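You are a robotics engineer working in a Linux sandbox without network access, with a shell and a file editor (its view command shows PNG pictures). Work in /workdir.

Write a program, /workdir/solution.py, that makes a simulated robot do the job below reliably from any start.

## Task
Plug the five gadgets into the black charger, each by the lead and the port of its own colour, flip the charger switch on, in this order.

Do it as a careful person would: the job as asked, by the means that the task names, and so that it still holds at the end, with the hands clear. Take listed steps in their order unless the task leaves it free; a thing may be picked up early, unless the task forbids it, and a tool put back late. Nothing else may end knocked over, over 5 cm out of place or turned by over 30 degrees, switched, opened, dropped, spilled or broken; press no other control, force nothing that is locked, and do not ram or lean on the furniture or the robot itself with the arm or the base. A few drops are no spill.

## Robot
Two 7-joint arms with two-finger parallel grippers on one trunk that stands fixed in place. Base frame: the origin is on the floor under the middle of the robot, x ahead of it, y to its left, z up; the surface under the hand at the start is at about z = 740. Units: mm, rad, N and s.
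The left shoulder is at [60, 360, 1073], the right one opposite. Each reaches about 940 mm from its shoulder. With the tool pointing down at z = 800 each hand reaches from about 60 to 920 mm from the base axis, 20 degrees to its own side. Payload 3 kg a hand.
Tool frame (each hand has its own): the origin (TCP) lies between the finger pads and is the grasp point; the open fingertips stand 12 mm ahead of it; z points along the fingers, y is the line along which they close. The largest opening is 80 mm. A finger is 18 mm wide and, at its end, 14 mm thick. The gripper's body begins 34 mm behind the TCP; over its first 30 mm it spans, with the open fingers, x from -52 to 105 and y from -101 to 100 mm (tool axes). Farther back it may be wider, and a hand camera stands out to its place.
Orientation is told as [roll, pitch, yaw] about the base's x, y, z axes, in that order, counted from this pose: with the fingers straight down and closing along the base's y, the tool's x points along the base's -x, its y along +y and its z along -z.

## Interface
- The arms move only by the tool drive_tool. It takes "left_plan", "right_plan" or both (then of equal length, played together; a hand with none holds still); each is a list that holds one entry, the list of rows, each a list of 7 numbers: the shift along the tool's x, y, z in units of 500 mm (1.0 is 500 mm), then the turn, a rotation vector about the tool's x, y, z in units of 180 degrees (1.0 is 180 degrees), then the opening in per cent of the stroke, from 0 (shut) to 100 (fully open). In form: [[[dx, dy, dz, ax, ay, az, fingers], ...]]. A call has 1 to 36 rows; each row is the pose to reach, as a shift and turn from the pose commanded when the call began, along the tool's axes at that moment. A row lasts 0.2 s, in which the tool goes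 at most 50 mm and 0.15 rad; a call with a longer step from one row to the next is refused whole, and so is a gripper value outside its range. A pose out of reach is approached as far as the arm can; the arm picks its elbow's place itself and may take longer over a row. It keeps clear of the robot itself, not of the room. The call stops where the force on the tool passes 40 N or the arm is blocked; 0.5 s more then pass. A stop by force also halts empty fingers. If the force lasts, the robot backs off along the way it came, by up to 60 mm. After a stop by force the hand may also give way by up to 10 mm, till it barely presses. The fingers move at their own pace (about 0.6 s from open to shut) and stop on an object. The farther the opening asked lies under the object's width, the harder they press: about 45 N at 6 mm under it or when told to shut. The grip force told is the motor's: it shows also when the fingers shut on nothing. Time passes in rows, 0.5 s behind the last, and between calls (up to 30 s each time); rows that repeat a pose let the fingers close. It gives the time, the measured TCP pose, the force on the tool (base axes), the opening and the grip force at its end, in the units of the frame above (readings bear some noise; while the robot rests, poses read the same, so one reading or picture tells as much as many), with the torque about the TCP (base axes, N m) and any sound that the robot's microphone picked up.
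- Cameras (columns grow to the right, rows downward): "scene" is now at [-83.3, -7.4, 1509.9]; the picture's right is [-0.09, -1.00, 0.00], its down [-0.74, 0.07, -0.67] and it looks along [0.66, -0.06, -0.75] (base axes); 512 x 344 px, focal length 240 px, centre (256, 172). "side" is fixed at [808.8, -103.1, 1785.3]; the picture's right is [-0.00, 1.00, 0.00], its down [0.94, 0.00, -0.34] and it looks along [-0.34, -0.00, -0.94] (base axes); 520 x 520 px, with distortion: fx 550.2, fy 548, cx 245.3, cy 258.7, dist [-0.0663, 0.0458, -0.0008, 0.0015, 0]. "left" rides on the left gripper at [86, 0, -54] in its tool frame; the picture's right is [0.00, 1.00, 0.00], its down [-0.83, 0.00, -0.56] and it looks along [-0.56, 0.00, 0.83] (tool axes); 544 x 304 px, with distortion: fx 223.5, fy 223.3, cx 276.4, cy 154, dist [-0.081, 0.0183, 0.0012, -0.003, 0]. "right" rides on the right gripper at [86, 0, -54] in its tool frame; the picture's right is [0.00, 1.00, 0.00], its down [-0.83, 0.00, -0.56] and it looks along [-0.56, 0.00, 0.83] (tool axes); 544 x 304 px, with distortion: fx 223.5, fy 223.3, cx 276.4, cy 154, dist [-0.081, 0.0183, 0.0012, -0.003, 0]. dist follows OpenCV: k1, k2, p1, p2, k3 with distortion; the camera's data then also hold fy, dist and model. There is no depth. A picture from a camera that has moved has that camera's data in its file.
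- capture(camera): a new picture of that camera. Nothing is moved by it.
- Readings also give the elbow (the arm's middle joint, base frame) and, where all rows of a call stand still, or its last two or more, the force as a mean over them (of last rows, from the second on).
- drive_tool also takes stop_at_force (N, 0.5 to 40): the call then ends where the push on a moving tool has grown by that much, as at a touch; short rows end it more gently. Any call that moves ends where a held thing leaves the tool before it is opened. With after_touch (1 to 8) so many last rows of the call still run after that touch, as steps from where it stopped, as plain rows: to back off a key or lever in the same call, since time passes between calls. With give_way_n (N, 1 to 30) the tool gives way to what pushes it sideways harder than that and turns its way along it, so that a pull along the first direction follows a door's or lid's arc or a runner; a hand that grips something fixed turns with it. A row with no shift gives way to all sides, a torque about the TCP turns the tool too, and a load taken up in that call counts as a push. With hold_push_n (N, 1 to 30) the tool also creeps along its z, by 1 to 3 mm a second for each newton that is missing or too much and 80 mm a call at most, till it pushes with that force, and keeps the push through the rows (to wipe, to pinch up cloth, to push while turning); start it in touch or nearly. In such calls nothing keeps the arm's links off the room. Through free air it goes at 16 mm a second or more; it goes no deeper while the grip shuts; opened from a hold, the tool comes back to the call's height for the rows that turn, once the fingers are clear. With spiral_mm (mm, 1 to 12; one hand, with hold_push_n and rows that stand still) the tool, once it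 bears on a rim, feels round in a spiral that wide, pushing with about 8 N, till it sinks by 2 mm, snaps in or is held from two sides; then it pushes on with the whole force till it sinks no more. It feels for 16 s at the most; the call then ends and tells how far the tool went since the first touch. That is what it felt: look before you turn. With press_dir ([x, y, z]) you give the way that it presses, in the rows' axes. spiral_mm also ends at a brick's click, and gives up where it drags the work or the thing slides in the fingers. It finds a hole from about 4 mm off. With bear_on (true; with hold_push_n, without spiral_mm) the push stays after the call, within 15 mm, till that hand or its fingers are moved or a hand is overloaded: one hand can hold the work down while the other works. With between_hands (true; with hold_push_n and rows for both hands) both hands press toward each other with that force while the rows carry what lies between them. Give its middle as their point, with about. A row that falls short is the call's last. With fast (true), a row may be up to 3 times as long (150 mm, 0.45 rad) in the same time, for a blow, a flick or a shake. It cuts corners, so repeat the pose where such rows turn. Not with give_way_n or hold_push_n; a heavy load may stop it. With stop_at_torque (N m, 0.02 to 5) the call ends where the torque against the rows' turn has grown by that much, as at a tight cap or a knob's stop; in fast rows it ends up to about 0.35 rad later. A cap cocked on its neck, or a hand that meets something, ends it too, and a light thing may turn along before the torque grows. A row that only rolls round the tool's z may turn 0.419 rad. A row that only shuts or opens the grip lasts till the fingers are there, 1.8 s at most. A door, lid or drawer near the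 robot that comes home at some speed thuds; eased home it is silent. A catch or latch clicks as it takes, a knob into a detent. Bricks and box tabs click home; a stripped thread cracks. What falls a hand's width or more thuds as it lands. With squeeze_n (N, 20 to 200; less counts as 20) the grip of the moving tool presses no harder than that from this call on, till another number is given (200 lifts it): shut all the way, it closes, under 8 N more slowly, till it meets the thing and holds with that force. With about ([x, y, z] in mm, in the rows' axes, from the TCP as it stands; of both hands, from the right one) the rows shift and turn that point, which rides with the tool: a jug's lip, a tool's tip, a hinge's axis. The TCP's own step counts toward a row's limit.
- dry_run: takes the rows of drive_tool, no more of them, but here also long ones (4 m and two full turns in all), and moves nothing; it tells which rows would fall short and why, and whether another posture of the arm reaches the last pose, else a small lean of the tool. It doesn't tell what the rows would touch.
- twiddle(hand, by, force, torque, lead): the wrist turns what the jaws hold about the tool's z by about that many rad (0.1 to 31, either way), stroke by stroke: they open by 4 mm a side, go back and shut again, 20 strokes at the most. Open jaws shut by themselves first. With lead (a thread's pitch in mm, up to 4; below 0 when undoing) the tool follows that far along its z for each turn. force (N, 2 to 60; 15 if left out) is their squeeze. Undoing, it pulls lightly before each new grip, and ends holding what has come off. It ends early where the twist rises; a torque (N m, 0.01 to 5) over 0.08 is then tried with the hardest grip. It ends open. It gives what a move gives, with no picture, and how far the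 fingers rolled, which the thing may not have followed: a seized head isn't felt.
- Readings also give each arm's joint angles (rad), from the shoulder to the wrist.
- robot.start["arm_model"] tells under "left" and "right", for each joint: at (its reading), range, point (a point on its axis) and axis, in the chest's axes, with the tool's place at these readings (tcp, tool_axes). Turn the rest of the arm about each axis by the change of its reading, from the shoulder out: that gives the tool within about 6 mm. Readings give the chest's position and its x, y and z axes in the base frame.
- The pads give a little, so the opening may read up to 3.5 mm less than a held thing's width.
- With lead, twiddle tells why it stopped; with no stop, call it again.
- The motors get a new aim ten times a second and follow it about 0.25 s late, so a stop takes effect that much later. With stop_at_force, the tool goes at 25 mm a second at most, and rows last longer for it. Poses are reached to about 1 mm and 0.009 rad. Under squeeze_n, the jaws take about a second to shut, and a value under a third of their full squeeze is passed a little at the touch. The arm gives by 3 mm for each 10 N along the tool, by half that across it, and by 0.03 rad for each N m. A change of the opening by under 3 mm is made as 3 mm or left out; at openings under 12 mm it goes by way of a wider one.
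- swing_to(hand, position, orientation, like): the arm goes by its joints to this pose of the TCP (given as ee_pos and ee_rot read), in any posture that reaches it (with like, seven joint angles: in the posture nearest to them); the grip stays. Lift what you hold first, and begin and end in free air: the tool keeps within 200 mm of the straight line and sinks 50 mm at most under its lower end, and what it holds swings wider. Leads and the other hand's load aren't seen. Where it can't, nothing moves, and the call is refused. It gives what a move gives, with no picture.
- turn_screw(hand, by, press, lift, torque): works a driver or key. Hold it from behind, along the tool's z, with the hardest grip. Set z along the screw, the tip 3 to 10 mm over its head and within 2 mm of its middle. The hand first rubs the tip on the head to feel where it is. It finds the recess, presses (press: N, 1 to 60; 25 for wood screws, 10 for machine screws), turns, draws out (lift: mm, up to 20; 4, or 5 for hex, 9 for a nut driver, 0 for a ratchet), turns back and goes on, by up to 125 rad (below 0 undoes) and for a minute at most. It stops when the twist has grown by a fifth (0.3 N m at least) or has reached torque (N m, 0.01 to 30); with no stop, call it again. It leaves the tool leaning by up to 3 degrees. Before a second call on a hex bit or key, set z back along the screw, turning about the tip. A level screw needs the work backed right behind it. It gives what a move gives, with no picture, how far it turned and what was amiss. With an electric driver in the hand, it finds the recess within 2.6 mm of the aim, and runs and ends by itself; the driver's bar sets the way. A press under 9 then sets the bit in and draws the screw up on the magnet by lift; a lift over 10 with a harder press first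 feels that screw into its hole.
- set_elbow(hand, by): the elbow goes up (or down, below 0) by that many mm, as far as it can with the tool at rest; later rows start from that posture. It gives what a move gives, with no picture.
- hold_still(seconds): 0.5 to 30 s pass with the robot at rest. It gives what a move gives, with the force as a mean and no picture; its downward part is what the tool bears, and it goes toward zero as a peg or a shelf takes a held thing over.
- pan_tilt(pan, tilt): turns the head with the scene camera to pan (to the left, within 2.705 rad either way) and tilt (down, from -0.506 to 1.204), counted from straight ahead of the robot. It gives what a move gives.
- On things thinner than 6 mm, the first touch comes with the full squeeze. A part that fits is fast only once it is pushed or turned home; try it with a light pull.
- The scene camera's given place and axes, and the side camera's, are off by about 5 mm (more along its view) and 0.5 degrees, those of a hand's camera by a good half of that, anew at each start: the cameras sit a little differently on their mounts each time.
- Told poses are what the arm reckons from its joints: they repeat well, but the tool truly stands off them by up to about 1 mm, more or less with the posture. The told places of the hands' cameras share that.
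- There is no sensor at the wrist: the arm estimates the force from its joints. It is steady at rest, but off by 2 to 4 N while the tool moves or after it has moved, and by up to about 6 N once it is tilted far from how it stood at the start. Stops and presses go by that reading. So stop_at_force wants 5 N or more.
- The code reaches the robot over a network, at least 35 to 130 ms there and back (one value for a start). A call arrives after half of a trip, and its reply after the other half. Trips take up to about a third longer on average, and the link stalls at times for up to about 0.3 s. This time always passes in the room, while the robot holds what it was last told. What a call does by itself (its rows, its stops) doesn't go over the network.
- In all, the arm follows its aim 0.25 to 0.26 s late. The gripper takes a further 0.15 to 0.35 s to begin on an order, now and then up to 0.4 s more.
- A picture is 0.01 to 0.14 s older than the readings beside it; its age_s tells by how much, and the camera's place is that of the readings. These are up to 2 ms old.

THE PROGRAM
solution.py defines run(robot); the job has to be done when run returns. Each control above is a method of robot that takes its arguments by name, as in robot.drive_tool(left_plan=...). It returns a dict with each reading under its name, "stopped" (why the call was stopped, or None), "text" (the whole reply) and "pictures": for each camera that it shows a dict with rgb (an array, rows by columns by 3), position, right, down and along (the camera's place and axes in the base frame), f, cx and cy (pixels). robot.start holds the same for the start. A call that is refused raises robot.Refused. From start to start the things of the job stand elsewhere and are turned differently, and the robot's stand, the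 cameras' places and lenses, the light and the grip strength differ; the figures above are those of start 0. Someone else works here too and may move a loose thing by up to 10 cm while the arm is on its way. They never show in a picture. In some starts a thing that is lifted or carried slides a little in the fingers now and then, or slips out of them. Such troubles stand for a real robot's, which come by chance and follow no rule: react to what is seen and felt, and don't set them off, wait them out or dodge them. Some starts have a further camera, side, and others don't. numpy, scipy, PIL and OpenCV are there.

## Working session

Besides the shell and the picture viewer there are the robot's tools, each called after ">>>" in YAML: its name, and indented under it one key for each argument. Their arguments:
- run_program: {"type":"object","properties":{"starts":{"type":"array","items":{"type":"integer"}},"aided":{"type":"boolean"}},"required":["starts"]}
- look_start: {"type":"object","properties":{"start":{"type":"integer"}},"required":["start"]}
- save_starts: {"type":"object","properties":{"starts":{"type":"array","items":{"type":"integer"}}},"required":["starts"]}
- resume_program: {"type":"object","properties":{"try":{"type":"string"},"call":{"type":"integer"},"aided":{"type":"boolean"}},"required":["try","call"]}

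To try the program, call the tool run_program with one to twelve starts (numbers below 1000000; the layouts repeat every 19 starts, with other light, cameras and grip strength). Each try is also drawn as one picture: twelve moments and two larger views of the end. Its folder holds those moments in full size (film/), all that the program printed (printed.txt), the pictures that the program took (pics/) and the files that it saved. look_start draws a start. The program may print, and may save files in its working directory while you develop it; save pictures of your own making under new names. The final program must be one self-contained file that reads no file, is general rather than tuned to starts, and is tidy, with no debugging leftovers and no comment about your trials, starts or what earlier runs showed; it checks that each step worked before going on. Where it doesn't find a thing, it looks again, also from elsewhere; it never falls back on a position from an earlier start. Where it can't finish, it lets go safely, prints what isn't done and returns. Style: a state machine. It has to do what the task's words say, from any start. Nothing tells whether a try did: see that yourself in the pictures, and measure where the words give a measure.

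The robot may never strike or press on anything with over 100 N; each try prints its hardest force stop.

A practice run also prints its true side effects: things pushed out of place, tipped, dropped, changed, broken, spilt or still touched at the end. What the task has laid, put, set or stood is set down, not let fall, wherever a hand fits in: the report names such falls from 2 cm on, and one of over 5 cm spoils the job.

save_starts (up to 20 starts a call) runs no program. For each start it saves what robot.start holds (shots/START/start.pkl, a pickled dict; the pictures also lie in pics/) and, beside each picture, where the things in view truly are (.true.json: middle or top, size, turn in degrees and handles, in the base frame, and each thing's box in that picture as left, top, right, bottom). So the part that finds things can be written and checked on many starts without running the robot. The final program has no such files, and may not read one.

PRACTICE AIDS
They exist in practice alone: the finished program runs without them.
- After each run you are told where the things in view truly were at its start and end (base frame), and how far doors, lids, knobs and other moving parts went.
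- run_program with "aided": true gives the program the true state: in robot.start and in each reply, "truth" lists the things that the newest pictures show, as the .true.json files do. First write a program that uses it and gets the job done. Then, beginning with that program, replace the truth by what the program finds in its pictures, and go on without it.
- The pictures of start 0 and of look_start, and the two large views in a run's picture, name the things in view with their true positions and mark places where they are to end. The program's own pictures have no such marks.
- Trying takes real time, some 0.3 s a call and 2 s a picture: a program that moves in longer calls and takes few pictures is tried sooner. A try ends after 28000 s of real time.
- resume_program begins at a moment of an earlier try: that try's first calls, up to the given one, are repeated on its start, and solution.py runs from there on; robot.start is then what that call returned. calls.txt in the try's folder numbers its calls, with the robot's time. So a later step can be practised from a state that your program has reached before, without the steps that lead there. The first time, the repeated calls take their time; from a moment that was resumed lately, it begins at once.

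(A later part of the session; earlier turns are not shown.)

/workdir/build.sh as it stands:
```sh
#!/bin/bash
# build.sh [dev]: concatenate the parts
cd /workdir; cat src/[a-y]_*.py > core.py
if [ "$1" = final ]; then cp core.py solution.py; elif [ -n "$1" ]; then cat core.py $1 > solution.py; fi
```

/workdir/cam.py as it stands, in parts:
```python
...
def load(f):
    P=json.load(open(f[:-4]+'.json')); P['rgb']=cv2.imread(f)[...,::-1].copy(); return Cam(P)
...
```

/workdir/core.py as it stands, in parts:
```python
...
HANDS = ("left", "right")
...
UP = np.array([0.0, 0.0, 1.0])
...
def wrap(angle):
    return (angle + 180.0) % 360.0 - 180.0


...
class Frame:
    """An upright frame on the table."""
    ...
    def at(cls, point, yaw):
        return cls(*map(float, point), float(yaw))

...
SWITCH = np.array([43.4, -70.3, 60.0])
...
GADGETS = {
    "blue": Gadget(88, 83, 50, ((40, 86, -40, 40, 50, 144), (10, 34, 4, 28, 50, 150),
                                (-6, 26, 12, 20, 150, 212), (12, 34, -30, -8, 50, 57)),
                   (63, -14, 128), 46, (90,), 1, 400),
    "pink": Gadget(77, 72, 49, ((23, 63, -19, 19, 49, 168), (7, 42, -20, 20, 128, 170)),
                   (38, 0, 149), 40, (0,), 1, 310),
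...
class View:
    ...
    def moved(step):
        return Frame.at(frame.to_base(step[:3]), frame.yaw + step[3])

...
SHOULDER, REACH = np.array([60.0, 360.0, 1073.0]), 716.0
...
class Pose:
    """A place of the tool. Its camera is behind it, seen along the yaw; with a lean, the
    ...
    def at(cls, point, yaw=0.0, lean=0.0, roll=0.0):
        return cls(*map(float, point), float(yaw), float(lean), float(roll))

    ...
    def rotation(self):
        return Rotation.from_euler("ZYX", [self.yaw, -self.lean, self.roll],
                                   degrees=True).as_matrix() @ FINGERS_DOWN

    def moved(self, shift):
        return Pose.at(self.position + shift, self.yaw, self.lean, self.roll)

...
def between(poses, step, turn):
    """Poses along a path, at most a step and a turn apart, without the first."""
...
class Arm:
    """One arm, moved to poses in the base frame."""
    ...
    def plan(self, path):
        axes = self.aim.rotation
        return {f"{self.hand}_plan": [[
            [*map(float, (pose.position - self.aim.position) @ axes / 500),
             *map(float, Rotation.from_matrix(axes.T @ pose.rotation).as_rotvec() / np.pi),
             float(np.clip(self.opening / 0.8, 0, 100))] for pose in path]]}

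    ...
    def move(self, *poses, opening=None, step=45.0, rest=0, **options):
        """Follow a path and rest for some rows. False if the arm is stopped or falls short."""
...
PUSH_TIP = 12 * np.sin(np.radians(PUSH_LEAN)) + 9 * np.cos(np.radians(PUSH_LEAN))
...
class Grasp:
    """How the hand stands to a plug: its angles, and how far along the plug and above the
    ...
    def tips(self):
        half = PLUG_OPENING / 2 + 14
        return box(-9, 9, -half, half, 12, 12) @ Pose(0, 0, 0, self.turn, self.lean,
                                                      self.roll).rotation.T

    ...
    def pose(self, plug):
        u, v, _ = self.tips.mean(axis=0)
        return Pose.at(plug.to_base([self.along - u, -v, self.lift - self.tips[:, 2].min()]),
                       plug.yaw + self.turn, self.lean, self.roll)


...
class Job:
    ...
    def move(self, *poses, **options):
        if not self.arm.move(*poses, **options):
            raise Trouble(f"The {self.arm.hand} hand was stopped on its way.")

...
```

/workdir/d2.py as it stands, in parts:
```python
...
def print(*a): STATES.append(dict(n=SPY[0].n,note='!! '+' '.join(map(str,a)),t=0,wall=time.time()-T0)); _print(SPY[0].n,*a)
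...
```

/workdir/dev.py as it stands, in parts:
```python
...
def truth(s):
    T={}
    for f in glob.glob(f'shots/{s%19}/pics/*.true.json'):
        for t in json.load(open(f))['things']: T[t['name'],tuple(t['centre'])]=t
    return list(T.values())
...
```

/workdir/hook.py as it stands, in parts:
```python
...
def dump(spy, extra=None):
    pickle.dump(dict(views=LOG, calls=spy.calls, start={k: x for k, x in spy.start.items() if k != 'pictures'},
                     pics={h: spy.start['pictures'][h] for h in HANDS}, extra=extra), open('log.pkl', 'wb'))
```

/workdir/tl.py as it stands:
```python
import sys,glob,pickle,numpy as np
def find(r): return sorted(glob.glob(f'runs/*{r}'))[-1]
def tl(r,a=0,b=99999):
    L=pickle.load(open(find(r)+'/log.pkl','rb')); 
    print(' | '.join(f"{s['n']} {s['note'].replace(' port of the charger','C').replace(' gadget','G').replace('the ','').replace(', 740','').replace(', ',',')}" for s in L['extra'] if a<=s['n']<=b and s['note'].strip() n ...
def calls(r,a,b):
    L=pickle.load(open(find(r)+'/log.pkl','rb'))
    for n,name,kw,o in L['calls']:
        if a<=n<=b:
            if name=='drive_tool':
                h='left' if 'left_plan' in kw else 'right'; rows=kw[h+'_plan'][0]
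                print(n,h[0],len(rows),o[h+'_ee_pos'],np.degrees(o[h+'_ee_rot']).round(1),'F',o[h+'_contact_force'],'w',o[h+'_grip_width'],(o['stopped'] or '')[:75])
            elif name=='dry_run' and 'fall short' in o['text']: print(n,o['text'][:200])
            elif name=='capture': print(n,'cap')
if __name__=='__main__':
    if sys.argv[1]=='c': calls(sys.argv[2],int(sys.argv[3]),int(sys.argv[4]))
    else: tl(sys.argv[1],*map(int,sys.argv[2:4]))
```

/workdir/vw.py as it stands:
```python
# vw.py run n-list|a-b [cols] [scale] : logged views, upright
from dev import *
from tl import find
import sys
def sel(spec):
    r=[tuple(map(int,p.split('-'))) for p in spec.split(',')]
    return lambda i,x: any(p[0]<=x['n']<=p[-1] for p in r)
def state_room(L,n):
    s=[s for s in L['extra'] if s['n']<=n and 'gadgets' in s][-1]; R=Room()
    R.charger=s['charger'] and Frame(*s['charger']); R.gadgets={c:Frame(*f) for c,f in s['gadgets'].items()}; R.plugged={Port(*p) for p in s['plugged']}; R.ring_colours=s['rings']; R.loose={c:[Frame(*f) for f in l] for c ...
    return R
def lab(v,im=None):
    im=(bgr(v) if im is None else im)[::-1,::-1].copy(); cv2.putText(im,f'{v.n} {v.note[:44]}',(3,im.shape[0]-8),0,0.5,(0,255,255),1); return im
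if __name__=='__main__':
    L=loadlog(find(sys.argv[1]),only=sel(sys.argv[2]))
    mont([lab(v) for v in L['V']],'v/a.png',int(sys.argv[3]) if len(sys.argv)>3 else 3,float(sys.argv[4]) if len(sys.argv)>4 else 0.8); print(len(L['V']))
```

View /workdir/v/a.png

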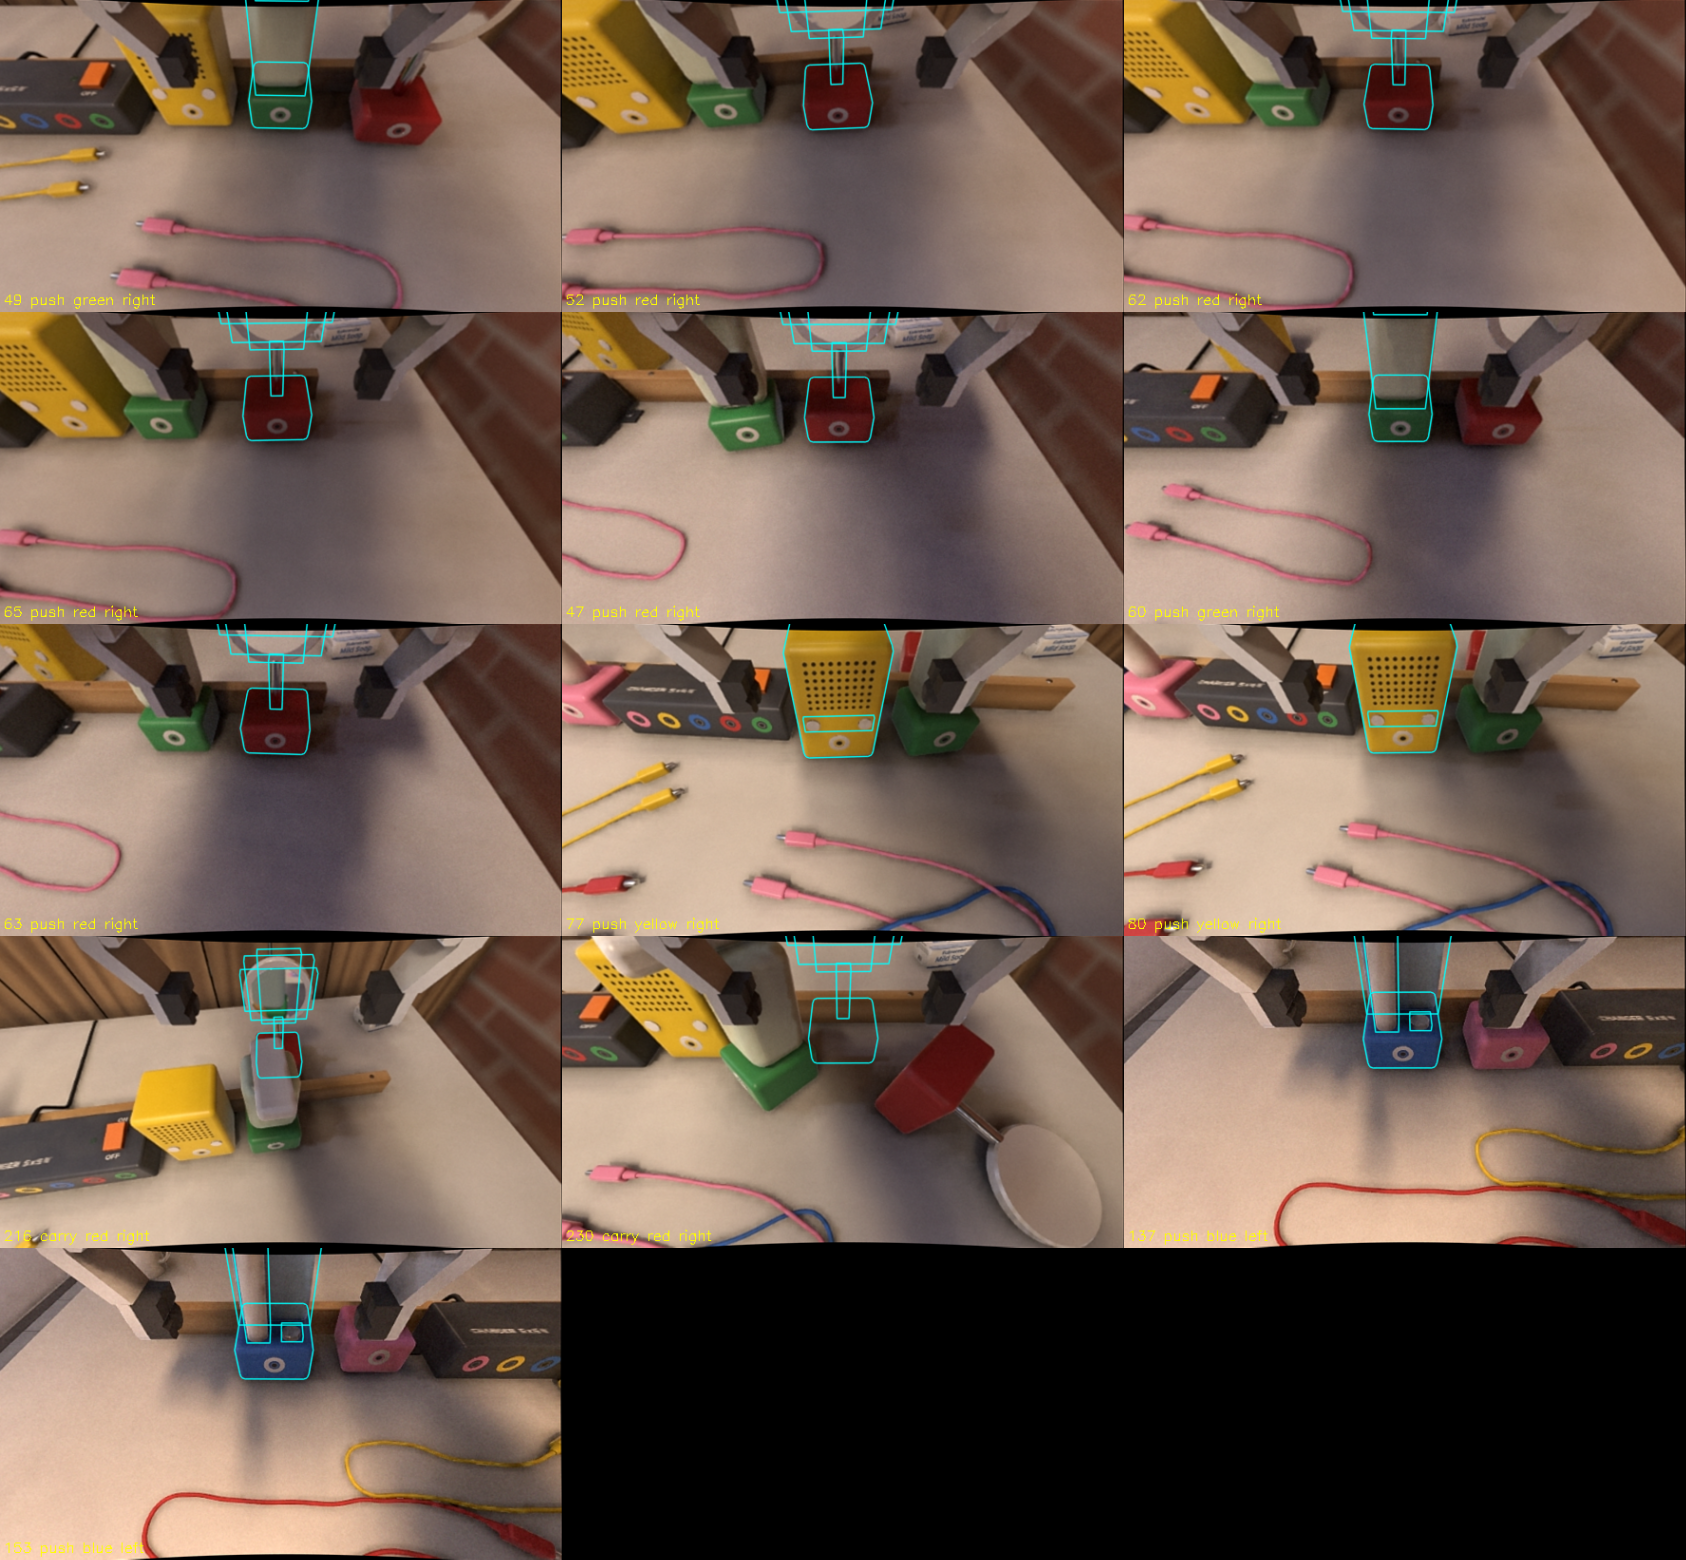

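```bash
cd /workdir; python tl.py c 010_start7 217 229; echo; python tl.py c 010_start1 67 74; echo;  python tl.py c 010_start7 80 88; cat > t15.py <<'E'
from vw import *
import sys,collections
D=collections.defaultdict(list)
for run in sys.argv[1:]:
    L=pickle.load(open(find(run)+'/log.pkl','rb')); s=int(run.split('start')[1])
    face=[t for t in truth(s) if 'switch' in t['name']][0]['centre']-SWITCH
    S=[x for x in L['extra'] if 'gadgets' in x]
    print(run,'charger err',np.round(np.array(S[-1]['charger'])-np.r_[face,0],1))
    for a,b in zip(S,S[1:]):
        if a['note'].startswith('push'):
            _,c,h=a['note'].split(); C=[o for n,nm,kw,o in L['calls'] if a['n']<n<=b['n'] and nm=='drive_tool']
            o=min(C,key=lambda o:o[h+'_contact_force'][0])
            if o[h+'_contact_force'][0]<-7: D[c,s].append((o[h+'_ee_pos'][0]+PUSH_TIP-face[0],b['gadgets'][c][0]-face[0],87-GADGETS[c].depth))
for k in sorted(D): print(k,len(D[k]),np.median(D[k],axis=0))
E
python t15.py 010_start0 010_start1 010_start3 010_start7
```

```text
218 r 14 [946.8, -354.2, 966.6] [ -0.1 -39.7  33.1] F [1.6, -0.3, 2.1] w 80.0 
219 r 9 [946.8, -354.5, 921.9] [ -0.2 -39.7  33.1] F [0.3, -0.1, 2.2] w 80.0 
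220 r 6 [947.4, -355.3, 923.6] [  0.  -39.9  32.9] F [2.3, -0.1, 4.1] w 9.9 
221 r 9 [946.7, -355.0, 991.2] [ -0.2 -39.6  33.1] F [2.0, 0.9, -3.4] w 9.9 
222 r 22 [854.8, -412.7, 992.2] [ -0.3 -40.1  61. ] F [4.6, -2.0, -2.1] w 9.9 
223 r 11 [811.4, -402.2, 991.8] [ -0.3 -39.6  89.7] F [3.0, -2.9, -2.9] w 9.9 
224 r 22 [811.9, -402.6, 972.7] [ -0.1 -39.7  89.6] F [2.9, -1.9, -2.0] w 9.9 stopped in row 10 (right hand): the force on the tool changed by as much as
225 r 6 [810.0, -401.2, 972.5] [  0.  -39.8  89.5] F [0.4, -0.3, 1.9] w 79.8 
226 r 1 [808.6, -398.3, 967.5] [ -0.1 -40.3  90. ] F [1.4, 0.0, 2.1] w 79.8 
228 r 22 [668.1, -398.9, 916.1] [0.2 0.4 0.2] F [-0.2, 0.1, 1.1] w 79.8 
229 r 2 [683.4, -398.1, 890.6] [0.2 0.4 0.3] F [-0.3, -1.1, 1.2] w 79.8 

68 l 11 [543.9, 302.4, 889.8] [-0.1 -0.1 14.5] F [1.0, -0.8, -0.4] w 80.0 
69 cap
71 l 10 [577.9, 311.8, 818.7] [ -0.1 -39.9  13.9] F [-0.7, -3.2, -0.1] w 35.8 
72 l 3 [587.2, 313.9, 802.0] [  0.  -39.9  13.9] F [-0.6, -2.3, -0.6] w 35.8 
73 l 6 [587.2, 314.0, 802.0] [ -0.1 -39.9  14. ] F [-0.6, -2.3, -0.6] w 79.6 
74 l 4 [558.9, 306.8, 836.3] [ -0.1 -39.9  13.9] F [-1.4, -4.6, -0.9] w 79.6 

80 cap
82 r 9 [695.1, -224.3, 815.9] [ -0.4 -40.1   5.8] F [-0.3, -0.9, 2.1] w 35.7 
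83 r 3 [715.4, -222.6, 776.1] [ -0.4 -40.1   5.8] F [-0.8, 0.3, 2.1] w 35.7 
84 r 11 [732.9, -219.1, 777.8] [  0.  -40.3   4. ] F [-5.3, -1.0, 4.5] w 35.7 stopped in row 8 (right hand): the force on the tool changed by as much as 
85 r 4 [698.7, -221.0, 816.3] [ -0.6 -40.2   3.9] F [0.1, -0.2, 1.3] w 35.7 
87 r 9 [663.9, -224.0, 887.9] [-0.3  0.1  3.5] F [0.1, 0.1, 0.7] w 80.0 
88 cap
010_start0 charger err [-0.8 -0.4  3.  -0.1]
010_start1 charger err [-2.1 -2.1  3.  -0.9]
010_start3 charger err [ 1.1 -0.6  3.   0.1]
010_start7 charger err [ 0.5 -1.4  3.   0.1]
('blue', 0) 1 [-1.79 -0.6  -1.  ]
('blue', 1) 117 [-1.79 -3.64 -1.  ]
('blue', 3) 1 [-1.49 -0.87 -1.  ]
('blue', 7) 1 [-1.59 -0.8  -1.  ]
('green', 0) 1 [10.01  9.94 12.  ]
('green', 1) 1 [10.21 11.03 12.  ]
('green', 3) 1 [10.61 12.28 12.  ]
('green', 7) 1 [10.01 10.96 12.  ]
('pink', 0) 1 [10.11  8.83 10.  ]
('pink', 1) 1 [10.01  6.59 10.  ]
('pink', 3) 1 [10.21  8.74 10.  ]
('pink', 7) 3 [10.51  8.88 10.  ]
('red', 0) 3 [6.01 4.55 9.  ]
('red', 1) 1 [5.81 6.11 9.  ]
('red', 3) 8 [6.46 7.78 9.  ]
('yellow', 7) 2 [-0.29 -5.54 16.5 ]
```

View /workdir/runs/010_start7/film.png

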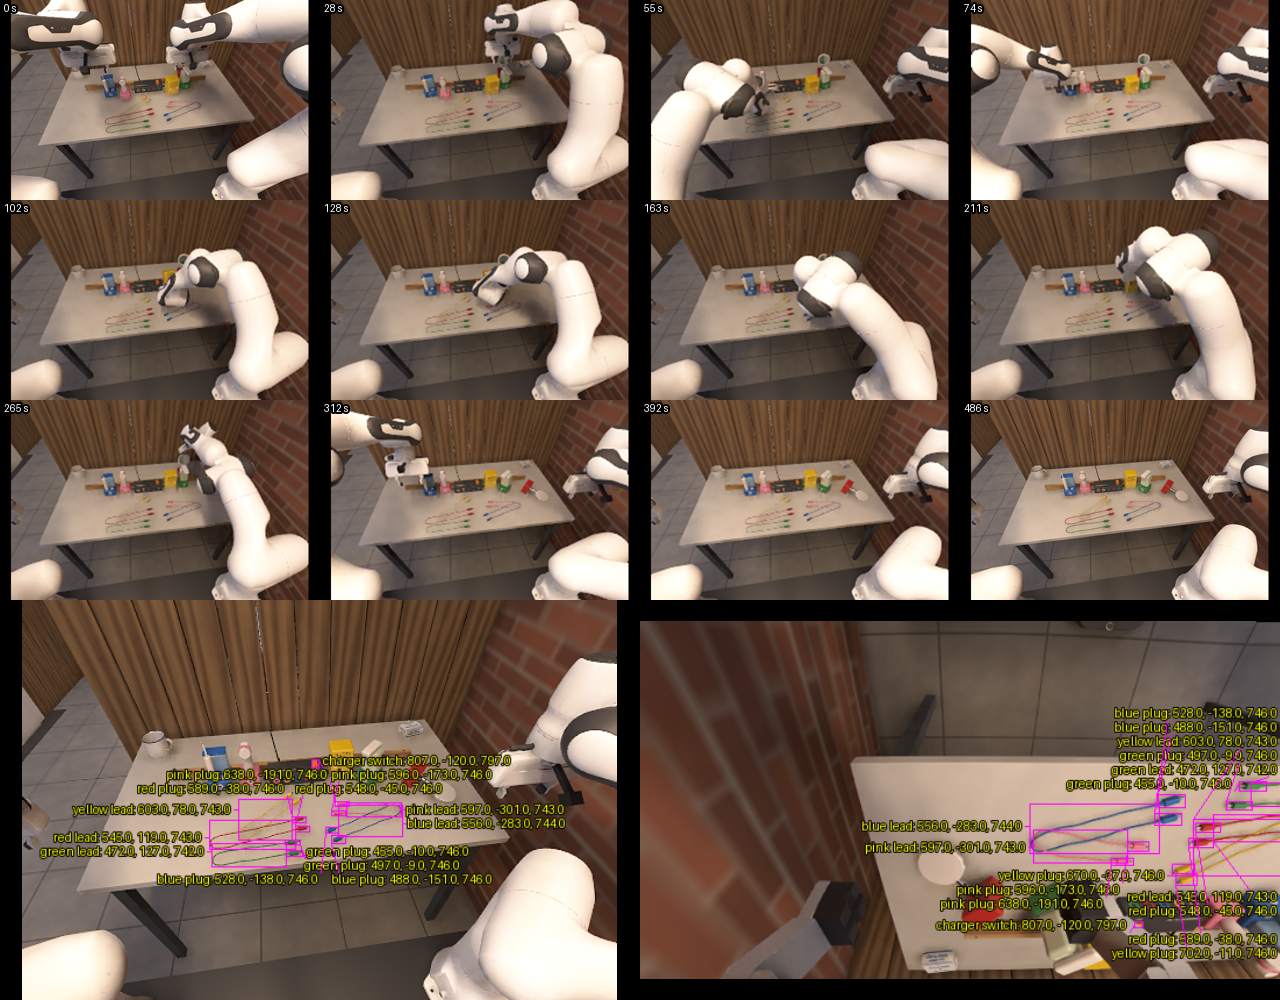

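```bash
cd /workdir; python - <<'E'
import pickle
from tl import find
L=pickle.load(open(find('010_start1')+'/log.pkl','rb'))
for n,name,kw,o in L['calls']:
    if n in (71,72,73): print(n,o['text'][:700].replace('\n',' | '))
    elif name=='drive_tool' and o['stopped'] and 'limit' in o['stopped']: print(n,o['stopped'])
L=pickle.load(open(find('010_start7')+'/log.pkl','rb'))
for n,name,kw,o in L['calls']:
    if n in (224,): print(n,o['stopped'])
E
python tl.py c 010_start0 155 166;  python tl.py c 010_start0 175 232; python tl.py c 010_start0 268 272; python vw.py 010_start0 150-272 3 0.8
```

```text
71 t: 83.2 | left_ee_pos: [577.9, 311.8, 818.7] | left_ee_rot: [-0.002, -0.697, 0.243] | left_contact_force: [-0.7, -3.2, -0.1] | left_moment: [0.18, -0.24, 0.31] | left_grip_width: 35.8 | left_grasp_force: 0.0 | left_joint angles: [1.045, 0.763, -0.904, 2.58, -0.255, -0.576, 0.976] | left_elbow: [244.2, 171.9, 1266.0] | right_ee_pos: [330.1, -519.7, 1059.2] | right_ee_rot: [0.0, -0.002, -0.005] | right_contact_force: [2.7, 1.4, 0.1] | right_moment: [-0.15, 0.58, -0.26] | right_grip_width: 79.7 | right_grasp_force: 0.0 | right_joint angles: [1.918, 0.918, -2.52, 2.747, 0.51, 1.251, -0.981] | right_elbow: [34.0, -145.9, 1317.9] | left joints allow a turn about the tool's z of: [4.712, -1.745] | chest position: [0.3, 0.1, 1072.9] | c
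72 t: 84.2 | left_ee_pos: [587.2, 313.9, 802.0] | left_ee_rot: [0.0, -0.697, 0.243] | left_contact_force: [-0.6, -2.3, -0.6] | left_moment: [0.1, -0.25, 0.32] | left_grip_width: 35.8 | left_grasp_force: 0.1 | left_joint angles: [0.827, 0.707, -0.637, 2.539, 0.03, -0.578, 0.648] | left_elbow: [269.0, 205.0, 1270.0] | left hand out of reach, approached as far as the arm can: row 2 (row 2: joint 6 at its end (1 is at the shoulder); short by 11.0 mm and 0.0 rad) | right_ee_pos: [330.1, -519.7, 1059.1] | right_ee_rot: [0.0, -0.002, -0.005] | right_contact_force: [2.7, 1.0, -0.1] | right_moment: [-0.01, 0.6, -0.11] | right_grip_width: 79.7 | right_grasp_force: 0.0 | right_joint angles: [1.918, 0.916, -2.52, 2.747, 0.51, 1.251, -0.9
73 t: 86.7 | left_ee_pos: [587.2, 314.0, 802.0] | left_ee_rot: [-0.002, -0.697, 0.244] | left_contact_force: [-0.6, -2.3, -0.6] | left_mean force: [-0.7, -2.41, -0.46] | left_moment: [0.11, -0.25, 0.33] | left_grip_width: 79.6 | left_grasp_force: 0.0 | left_joint angles: [0.827, 0.709, -0.639, 2.539, 0.028, -0.578, 0.649] | left_elbow: [269.0, 205.0, 1270.0] | right_ee_pos: [330.0, -519.8, 1059.2] | right_ee_rot: [0.0, -0.002, -0.005] | right_contact_force: [2.5, 1.4, 0.1] | right_mean force: [2.52, 1.24, -0.04] | right_moment: [-0.03, 0.59, -0.12] | right_grip_width: 79.7 | right_grasp_force: 0.1 | right_joint angles: [1.918, 0.918, -2.52, 2.747, 0.51, 1.251, -0.981] | right_elbow: [34.0, -145.9, 1317.9] | left joints allow a turn
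482 stopped in row 4 (left hand): the force on the tool passed its limit at 40 N (the readings are from after the stop); the commanded pose is now the measured one
224 stopped in row 10 (right hand): the force on the tool changed by as much as was asked; the commanded pose now lies on the row's line, as far along as the tool got
156 l 17 [639.3, -152.1, 823.6] [ -0.2   5.4 -81.9] F [-1.7, -1.1, -0.6] w 24.0 
157 cap
159 l 9 [625.8, -102.2, 816.7] [ 19.7 -15.  -82. ] F [-0.5, -1.0, -2.7] w 24.0 
160 l 3 [626.2, -102.6, 774.0] [ 19.7 -15.  -82.1] F [-1.3, -0.4, -0.8] w 24.0 
161 l 10 [625.8, -101.9, 762.9] [ 19.7 -15.  -82. ] F [-1.2, 0.5, 0.7] w 24.0 
162 l 1 [625.7, -101.9, 767.4] [ 19.7 -15.  -82. ] F [-0.7, -0.1, -1.3] w 24.0 
163 l 6 [625.8, -101.9, 767.5] [ 19.7 -15.  -82. ] F [-0.7, -0.1, -1.5] w 0.0 
164 l 4 [625.9, -101.7, 821.3] [ 19.7 -15.  -82. ] F [0.5, 0.7, -1.0] w 0.0 
165 l 6 [625.8, -101.9, 821.6] [ 19.7 -15.  -82. ] F [0.3, 0.7, -1.5] w 24.0 
166 l 4 [608.7, -93.5, 861.9] [ 19.7 -15.  -82. ] F [-0.7, -0.1, -0.6] w 24.0 
175 l 18 [329.4, 518.8, 1066.6] [0.  0.4 0. ] F [-0.5, -1.6, -0.6] w 80.0 
177 r 15 [558.6, -173.1, 820.3] [ 0.   5.2 83.3] F [-0.7, -0.6, -1.0] w 24.0 
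178 cap
180 r 7 [552.7, -227.7, 806.1] [  0.  -24.1  83.2] F [-0.3, -0.2, 0.0] w 24.0 
181 r 3 [553.6, -228.1, 763.7] [  0.  -24.1  83.3] F [-1.2, -0.3, 1.3] w 24.0 
182 r 10 [553.2, -227.5, 754.5] [  0.  -24.1  83.2] F [-1.5, -0.1, 6.7] w 24.2 
183 r 1 [553.4, -227.7, 755.4] [  0.  -24.1  83.2] F [-0.3, 0.0, 0.9] w 24.0 
184 r 6 [553.4, -227.6, 755.4] [  0.  -24.1  83.2] F [-0.3, 0.1, 1.2] w 11.0 
185 r 4 [553.0, -227.6, 810.5] [  0.  -24.1  83.3] F [-0.6, -0.1, -1.2] w 11.0 
187 r 14 [592.5, 26.1, 870.1] [  0.1 -23.9   0.1] F [1.2, -0.8, -0.4] w 11.0 
188 cap
190 r 6 [612.5, 25.3, 806.0] [  0.1 -23.9   0.1] F [0.3, 1.5, 1.2] w 11.0 
191 cap
192 r 5 [623.5, 25.7, 777.0] [  0.1 -23.9   0. ] F [-0.3, 0.2, 0.3] w 11.0 
193 r 3 [624.3, 25.5, 777.1] [  0.1 -23.9   0.1] F [-0.5, 0.9, 0.0] w 11.0 
194 r 3 [623.9, 25.8, 776.8] [  0.  -24.4  -0.4] F [0.4, 1.0, 1.0] w 11.0 
195 r 3 [628.7, 26.7, 776.9] [  0.  -24.4  -0.4] F [0.2, 0.2, 0.1] w 11.0 
196 r 3 [631.1, 25.7, 777.4] [  0.  -24.3  -0.5] F [-4.9, -1.7, 2.0] w 11.0 
197 r 3 [631.9, 25.7, 777.4] [ -0.1 -24.2  -0.5] F [-8.8, -2.5, 2.9] w 11.0 
198 r 2 [632.6, 25.6, 777.3] [  0.  -24.4  -0.6] F [-8.3, -3.4, 3.9] w 11.0 
199 r 2 [632.7, 25.6, 777.4] [ -0.1 -24.2  -0.5] F [-10.3, -3.3, 2.9] w 11.0 
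200 r 3 [623.8, 26.1, 779.4] [  0.  -24.4  -0.4] F [1.5, 0.7, 0.0] w 11.0 
201 r 3 [628.4, 26.5, 779.0] [  0.  -24.4  -0.4] F [-0.2, 0.9, -0.4] w 11.0 
202 r 3 [631.1, 25.7, 778.0] [  0.  -24.2  -0.4] F [-4.2, 0.5, -1.6] w 11.0 
203 r 3 [632.1, 25.6, 778.1] [  0.  -24.1  -0.4] F [-7.6, 0.0, -0.8] w 11.0 
204 r 2 [632.4, 25.6, 778.1] [  0.  -24.1  -0.4] F [-8.5, -0.3, -0.4] w 11.0 
205 r 3 [623.9, 26.1, 774.5] [ -0.3 -24.2  -0.3] F [2.1, 0.3, 1.2] w 11.0 
206 r 3 [628.5, 26.2, 774.7] [ -0.3 -24.2  -0.3] F [-1.1, 1.0, 0.4] w 11.0 
207 r 3 [629.2, 26.5, 774.6] [ -0.4 -24.   -0.3] F [-9.0, -0.4, 1.6] w 11.0 
208 r 2 [629.2, 26.5, 774.6] [ -0.4 -24.   -0.3] F [-9.0, -0.4, 1.8] w 11.0 
209 r 2 [624.5, 28.6, 776.5] [ -0.3 -24.2  -0.3] F [-0.1, 0.2, 0.2] w 11.0 
210 r 3 [623.5, 28.6, 777.7] [  0.2 -24.2  -0.1] F [1.1, 0.8, 0.3] w 11.0 
211 r 3 [623.3, 27.8, 776.3] [ -0.3 -23.7   0.2] F [-0.6, 1.3, 0.6] w 11.0 
212 r 3 [624.4, 28.6, 776.4] [  0.2 -24.2  -0.5] F [-0.6, 1.0, 0.2] w 11.0 
213 r 3 [628.8, 28.8, 776.4] [  0.2 -24.2  -0.5] F [-0.7, 1.0, 0.8] w 11.0 
214 r 3 [629.2, 29.0, 776.7] [  0.2 -24.   -0.5] F [-9.3, -1.5, 2.3] w 11.0 
215 r 2 [629.2, 29.0, 776.8] [  0.2 -24.   -0.5] F [-11.9, -1.8, 2.7] w 11.0 
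216 r 3 [624.4, 23.5, 776.1] [  0.2 -24.2  -0.6] F [-0.2, 2.1, -0.6] w 11.0 
217 r 3 [624.1, 22.9, 777.5] [  0.2 -24.2   0. ] F [0.1, 0.6, 0.1] w 11.0 
218 r 3 [624.2, 23.9, 777.3] [ -0.3 -23.7   0.2] F [0.7, 0.3, 0.0] w 11.0 
219 r 3 [622.9, 23.2, 776.5] [  0.3 -24.2  -0.1] F [0.7, 0.2, -0.4] w 11.0 
220 r 3 [628.5, 23.1, 776.1] [  0.2 -24.2   0. ] F [0.1, 0.4, 0.6] w 11.0 
221 r 3 [630.2, 25.3, 777.7] [  0.3 -24.3   0.2] F [-1.5, 2.8, 0.9] w 11.0 
222 r 2 [631.4, 25.0, 777.6] [  0.3 -24.2   0.2] F [-4.5, 3.1, 1.1] w 11.0 
223 r 2 [631.9, 25.1, 777.6] [  0.3 -24.2   0.2] F [-7.0, 2.8, 1.6] w 11.0 
224 r 2 [631.9, 25.1, 777.6] [  0.3 -24.1   0.2] F [-8.3, 2.4, 1.8] w 11.0 
225 r 5 [598.4, 25.9, 796.7] [  0.2 -24.2   0. ] F [1.0, 0.2, -1.0] w 11.0 
227 r 10 [467.5, -64.7, 800.1] [  0.2 -24.2   0. ] F [2.0, 0.8, -0.3] w 11.0 
228 r 4 [517.9, -64.9, 766.9] [  0.2 -24.   -0.1] F [-1.2, 0.6, 0.5] w 11.0 
229 r 4 [517.0, -64.9, 755.8] [  0.  -24.2  -0.1] F [-1.9, -0.2, 4.6] w 11.0 
230 r 6 [516.8, -64.9, 755.9] [  0.1 -24.1  -0.1] F [-0.9, 0.6, 1.0] w 24.0 
231 r 3 [498.8, -65.7, 795.9] [  0.1 -24.1  -0.1] F [0.3, 1.9, -1.3] w 24.0 
268 left hand would fall short: row 6, 7 (row 6: joint 2, 7 at its end (1 is at the shoulder); short by 3.0 mm and 0.524 rad; another posture of the arm reaches the last pose)
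269 left hand would fall short: row 6, 7 (row 6: joint 2, 7 at its end (1 is at the shoulder); short by 1.0 mm and 0.506 rad; another posture of the arm reaches the last pose)
270 left hand would fall short: row 6, 7 (row 6: joint 2, 7 at its end (1 is at the shoulder); short by 3.0 mm and 0.471 rad; another posture of the arm reaches the last pose)
271 left hand would fall short: row 6, 7 (row 6: joint 2, 7 at its end (1 is at the shoulder); short by 2.0 mm and 0.436 rad; another posture of the arm reaches the last pose)
10
```

View /workdir/v/a.png

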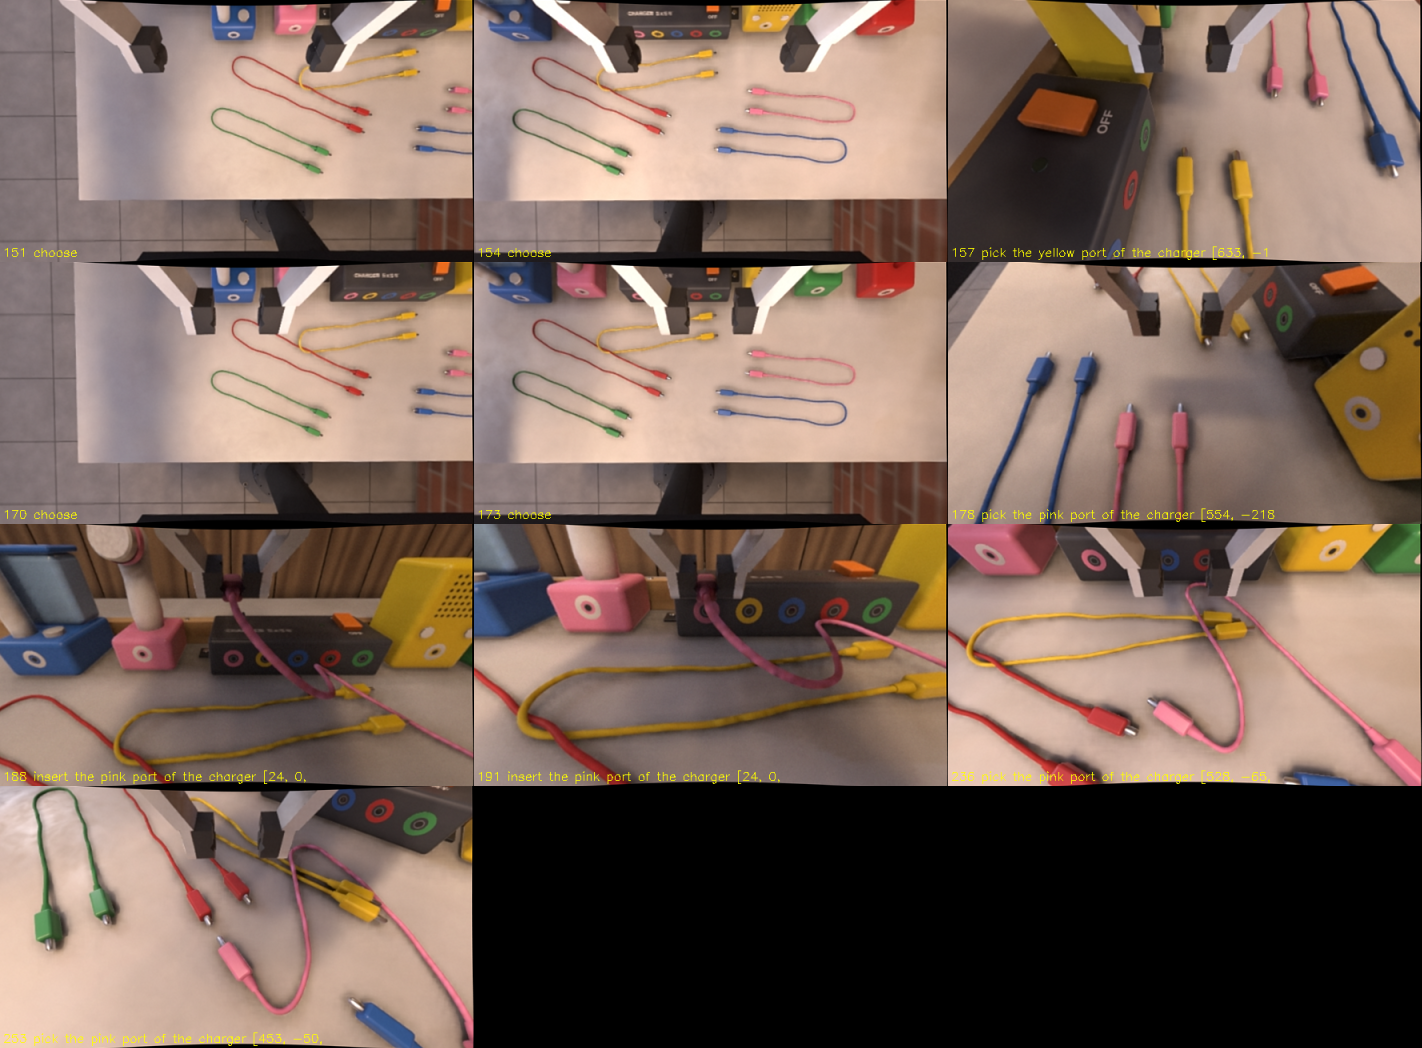

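```bash
cd /workdir; cat > t16.py <<'E'
from vw import *
import sys
def swivel(o,h):
    s=1 if h=='left' else -1; S=SHOULDER*[1,s,1]; r,p,y=np.degrees(o[h+'_ee_rot']); pose=Pose.at(o[h+'_ee_pos'],y,-p,r)
    a=pose.rotation[:,2]; F=pose.position-207*a; i=S-F; i-=a*(i@a); W=F+88*i/np.linalg.norm(i)
    d=np.linalg.norm(W-S); n=(W-S)/d; E=np.array(o[h+'_elbow'])-S; E-=n*(E@n); up=UP-n*n[2]; up/=np.linalg.norm(up); sd=np.cross(up,n)*s
    aw=np.degrees(np.arccos(np.clip((d*d+392.8**2-326.6**2)/(2*d*392.8),-1,1))); b=np.degrees(np.arccos(n@a))
    az=np.degrees(np.arctan2(pose.y-S[1],pose.x-S[0]))
    return pose,np.degrees(np.arctan2(E@sd,E@up)),b-aw-12.1,wrap(y-az+61*s)
if __name__=='__main__':
  L=pickle.load(open(find(sys.argv[1])+'/log.pkl','rb')); last=None
  for n,name,kw,o in L['calls']:
    if name=='drive_tool' and int(sys.argv[2])<=n<=int(sys.argv[3]):
        h='left' if 'left_plan' in kw else 'right'; pose,sw,j6,t=swivel(o,h)
        if last is None or np.linalg.norm(pose.position-last)>90:
            last=pose.position; print(n,h[0],np.round(astuple(pose)[:5]).astype(int),'sw',round(sw),'j6',round(j6),'turn',round(t),np.degrees(o[h+'_joint angles']).round().astype(int))
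E
python t16.py 010_start0 0 50; python t16.py 010_start0 112 275; python - <<'E'
import pickle
from tl import find
L=pickle.load(open(find('010_start0')+'/log.pkl','rb'))
import numpy as np
for n,name,kw,o in L['calls']:
    if n in (161,162): print(n,(np.array(kw['left_plan'][0])[[0,-1],:3]*500).round(1),o['text'][200:520].replace('\n',' | '))
E
```

```text
2 l [ 330  520 1060    0    0] sw 20 j6 64 turn 30 [ -4 -47 -24 158 -19  67 -14]
6 r [ 330 -520 1060    0    0] sw 15 j6 64 turn -30 [-11 -45 -18 159 -14  66 -19]
10 l [ 561  380 1010    0    0] sw 1 j6 51 turn 59 [ 13  -4 -15 133  -1  51  -1]
13 l [ 700  259 1030    0  -15] sw -6 j6 84 turn 70 [ 16  30 -10  81   6  85   5]
16 l [ 560  250 1030    0  -35] sw -3 j6 97 turn 74 [17 18 -8 99  7 98  8]
19 l [ 580   30 1010    0    0] sw 0 j6 57 turn 94 [ 32  15   0 108   0  57  33]
22 l [ 330  520 1060    0    0] sw 26 j6 64 turn 30 [  2 -49 -30 158 -24  69  -9]
24 r [ 560 -380 1010    0    0] sw 1 j6 51 turn -59 [  4  -4  -6 133  -1  51  -2]
27 r [ 700 -260 1030    0  -15] sw -1 j6 85 turn -70 [ 9 30 -1 81  3 85  8]
30 r [ 560 -250 1030    0  -35] sw -1 j6 98 turn -74 [10 18  0 99  6 98  9]
33 r [ 580  -30 1010    0    0] sw 2 j6 57 turn -94 [ 25  15   8 108  -2  57  34]
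36 r [ 552 -368  890   14    0] sw -1 j6 33 turn -46 [  3   8  -4 139   2  33 -17]
40 r [ 609 -353  778   14   40] sw -25 j6 -36 turn -47 [  44   39  -39  128  139   29 -129]
48 r [ 589 -323  890    0    0] sw -29 j6 35 turn -65 [ 68  30 -63 129  40  44 -24]
113 r [ 584 -465  890    0    0] sw -15 j6 36 turn -50 [ 34  19 -45 130  22  38 -27]
116 r [ 330 -520 1060    0    0] sw 35 j6 64 turn -30 [ 12 -54 -38 157 -32  73  -3]
118 l [549 243 890   6   0] sw -3 j6 34 turn 81 [ 30  10 -16 137   5  34  16]
122 l [607 250 783   5  40] sw -26 j6 -33 turn 77 [ 50  46 -35 139  -4 -33  40]
132 l [576 260 895   0   0] sw -1 j6 36 turn 72 [ 16  12  -5 132   2  36  10]
135 l [577 122 894   6   0] sw 0 j6 39 turn 92 [ 26  18  -1 123   0  40  31]
139 l [634 130 782   5  40] sw -35 j6 -19 turn 88 [ 69  54 -49 125 -27 -20  77]
147 l [588 139 894   0   0] sw 5 j6 39 turn 84 [  9  19  14 122  -7  40  27]
150 l [ 522  258 1035    0  -35] sw 2 j6 96 turn 73 [ -1  11  12 108   4  96  10]
153 l [ 523 -111 1034    0  -35] sw 14 j6 103 turn 107 [ 26  45  22  59   9 103  45]
156 l [ 639 -152  824  -82   -5] sw 23 j6 68 turn 21 [ 32  66  21  52 -24  70 -31]
168 l [ 522  259 1035    0  -35] sw 0 j6 96 turn 73 [  6  11   4 108   5  96   9]
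172 l [ 523 -111 1034    0  -35] sw 9 j6 103 turn 107 [ 29  44  16  59  13 104  43]
175 l [ 329  519 1067    0    0] sw 17 j6 66 turn 30 [ -9 -46 -20 158 -16  68 -17]
177 r [ 559 -173  820   83   -5] sw -16 j6 31 turn 2 [ 56  28 -32 128  19  32 -74]
187 r [592  26 870   0  24] sw -38 j6 15 turn -97 [ 88  46 -50 114  43  22  14]
192 r [624  26 777   0  24] sw -39 j6 10 turn -95 [ 77  57 -40 104  49  17  10]
227 r [468 -65 800   0  24] sw -25 j6 -7 turn -97 [ 84  34 -32 139  61  -4  -3]
233 r [ 328 -520 1058    0    0] sw -29 j6 64 turn -30 [ 112   51 -147  158   27   71  -55]
235 l [572 -65 824   0  -5] sw 8 j6 47 turn 101 [30 41 11 96 -6 47 42]
245 l [ 417  -75  804 -145   15] sw 34 j6 31 turn -33 [ -2  43  48 121 -29  35 -81]
252 l [490 -24 820  35  -5] sw 2 j6 32 turn 138 [ 36  28   5 120   5  32  71]
263 l [ 367  -48  800 -145   15] sw 33 j6 25 turn -31 [ -6  40  50 132 -32  29 -78]
273 l [ 332  521 1058    0    0] sw 60 j6 64 turn 30 [-148   71  129  154  -48   88   12]
161 [[ 0.4 -0.5  1.3]
 [ 3.  -3.8 10.4]] idth: 24.0 | left_grasp_force: 0.0 | left_joint angles: [0.515, 0.918, 0.136, 1.646, -0.768, 0.208, -0.087] | left_elbow: [316.1, 202.0, 1200.3] | right_ee_pos: [329.7, -519.9, 1060.1] | right_ee_rot: [0.0, -0.002, 0.0] | right_contact_force: [-0.8, 0.1, -1.6] | right_mean force: [-0.85, 0.02, -1.45] | right_moment: [0.09, -0.14, 0.09
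162 [[-1.2  1.5 -4.2]
 [-1.2  1.5 -4.2]] ft_joint angles: [0.511, 0.908, 0.141, 1.653, -0.766, 0.213, -0.091] | left_elbow: [315.1, 203.8, 1202.9] | right_ee_pos: [329.6, -519.9, 1060.1] | right_ee_rot: [0.002, -0.002, 0.0] | right_contact_force: [-0.9, 0.2, -1.5] | right_moment: [0.08, -0.15, 0.09] | right_grip_width: 79.5 | right_grasp_force: 0.0 | right_joint angles: [0.2
```

```bash
cd /workdir; grep -n "floor" solution.py; python - <<'E'
import pickle
from tl import find
L=pickle.load(open(find('010_start0')+'/log.pkl','rb'))
import numpy as np
for n,name,kw,o in L['calls']:
    if n in (160,161,162): print(n,{k:v for k,v in kw.items() if 'plan' not in k},o['left_ee_pos'],o['t'],o['stopped'],[k for k in o if 'left' in k and k[4]!='_'])
from core import *
g=Grasp(15,20,0,-3); print(g,g.pose(Frame(633,-107,740,-82)),g.tips.round(1))
E
```

```text
1422:        floor = arm.measured.z + grasp.lift
1423:        arm.move(replace(pose, z=floor), step=5)
1425:        self.resting_height = floor + 1
1426:        firm = firm and floor < pose.z + 2.5 and 10 < arm.width < 12
160 {} [626.2, -102.6, 774.0] 192.7 None ["left joints allow a turn about the tool's z of"]
161 {'stop_at_force': 10} [625.8, -101.9, 762.9] 195.3 None ["left joints allow a turn about the tool's z of"]
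162 {} [625.7, -101.9, 767.4] 196.1 None ["left joints allow a turn about the tool's z of"]
Grasp(lean=15, roll=20, turn=0, along=-3, lift=1.0) Pose(x=628.1120011176984, y=-101.71027455592119, z=762.8109701884903, yaw=-82.0, lean=15.0, roll=20.0) [[ 13.9 -20.3 -17.2]
 [ 13.9 -20.3 -17.2]
 [  9.3  28.5   0. ]
 [  9.3  28.5   0. ]
 [ -3.5 -20.3 -21.8]
 [ -3.5 -20.3 -21.8]
 [ -8.1  28.5  -4.6]
 [ -8.1  28.5  -4.6]]
```

```bash
cd /workdir; wc -l core.py src/*; cat > d3.py <<'E'

import pickle
def run(robot):
    arms=[Arm(robot,h) for h in HANDS]
    for a in arms: a.move(Pose(590,a.side*500,1080),opening=80)
    out=[]
    for a in arms:
        s=a.side
        for home in (Pose(590,s*500,1080),Pose(540,s*-110,1030,0,-35)):
            a.move(home)
            for x,y in itertools.product((420,500,580),(-100,0,100,200,300)):
                for yaw,lean in [(w,24) for w in (30,45,60,75,90,105,-120,-150,-180)]+[(w,12) for w in (75,90,105,-180,-210)]:
                    if s<0 and (x!=500 or home.lean): continue
                    g=Pose(x,s*y,756,s*yaw,lean)
                    path=between((a.aim,Pose(x,s*y,830,s*yaw,-5),g.moved(50*UP),g),250,40)
                    t=robot.dry_run(**a.plan(path))['text']
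                    out.append((a.hand,home.lean,x,y,yaw,lean,t[:200]))
        a.move(Pose(590,s*500,1080))
    pickle.dump(out,open('dry.pkl','wb'))
E
./build.sh d3.py
```

```text
  1526 core.py
    28 src/a_head.py
    72 src/b_geom.py
    69 src/c_shapes.py
   240 src/d_view.py
   156 src/e_fit.py
   182 src/f_arm.py
   177 src/g_room.py
   250 src/h_plan.py
   352 src/i_job.py
  3052 total
```

>>> run_program:
  starts: [0]

```text
start 0: the program ran to its end; ended at 71 s after 498 calls; force stops 0; side effects: none; picture: runs/011_start0/film.png
truly, at the start (base frame, mm): green lead middle [464.0, 207.0, 742.0]; green plug middle [389.0, 91.0, 746.0], turned -114.0 degrees; green plug middle [427.0, 74.0, 746.0], turned -141.0 degrees; red lead middle [560.0, 144.0, 743.0]; red plug middle [475.0, 4.0, 746.0], turned 163.0 degrees; red plug middle [510.0, -11.0, 746.0], turned -156.0 degrees; yellow lead middle [592.0, 22.0, 744.0]; yellow plug middle [591.0, -109.0, 746.0], turned -167.0 degrees; yellow plug middle [632.0, -106.0, 746.0], turned 178.0 degrees; blue lead middle [436.0, -293.0, 742.0]; blue plug middle [430.0, -145.0, 746.0], turned 44.0 degrees; blue plug middle [472.0, -150.0, 746.0], turned 70.0 degrees; pink lead middle [519.0, -335.0, 742.0]; pink plug middle [512.0, -212.0, 746.0], turned 58.0 degrees; pink plug middle [553.0, -217.0, 746.0], turned 52.0 degrees; charger switch middle [707.0, -120.0, 797.0], turned to -9.0 degrees (shut -9.0, open 9.0)
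truly, at the end (base frame, mm): green lead middle [464.0, 207.0, 742.0]; green plug middle [389.0, 91.0, 746.0], turned -114.0 degrees; green plug middle [427.0, 74.0, 746.0], turned -141.0 degrees; red lead middle [560.0, 144.0, 743.0]; red plug middle [475.0, 4.0, 746.0], turned 163.0 degrees; red plug middle [510.0, -11.0, 746.0], turned -156.0 degrees; yellow lead middle [592.0, 22.0, 744.0]; yellow plug middle [591.0, -109.0, 746.0], turned -167.0 degrees; yellow plug middle [632.0, -106.0, 746.0], turned 178.0 degrees; blue lead middle [436.0, -293.0, 742.0]; blue plug middle [430.0, -145.0, 746.0], turned 44.0 degrees; blue plug middle [472.0, -150.0, 746.0], turned 70.0 degrees; pink lead middle [519.0, -335.0, 742.0]; pink plug middle [512.0, -212.0, 746.0], turned 58.0 degrees; pink plug middle [553.0, -217.0, 746.0], turned 52.0 degrees; charger switch middle [707.0, -120.0, 797.0], turned to -9.0 degrees (shut -9.0, open 9.0)
truly, parts that move: charger switch turns from -9 (shut) to 9 (open) degrees: -9 at the start, -9 to -9 on the way, -9 at the end
```

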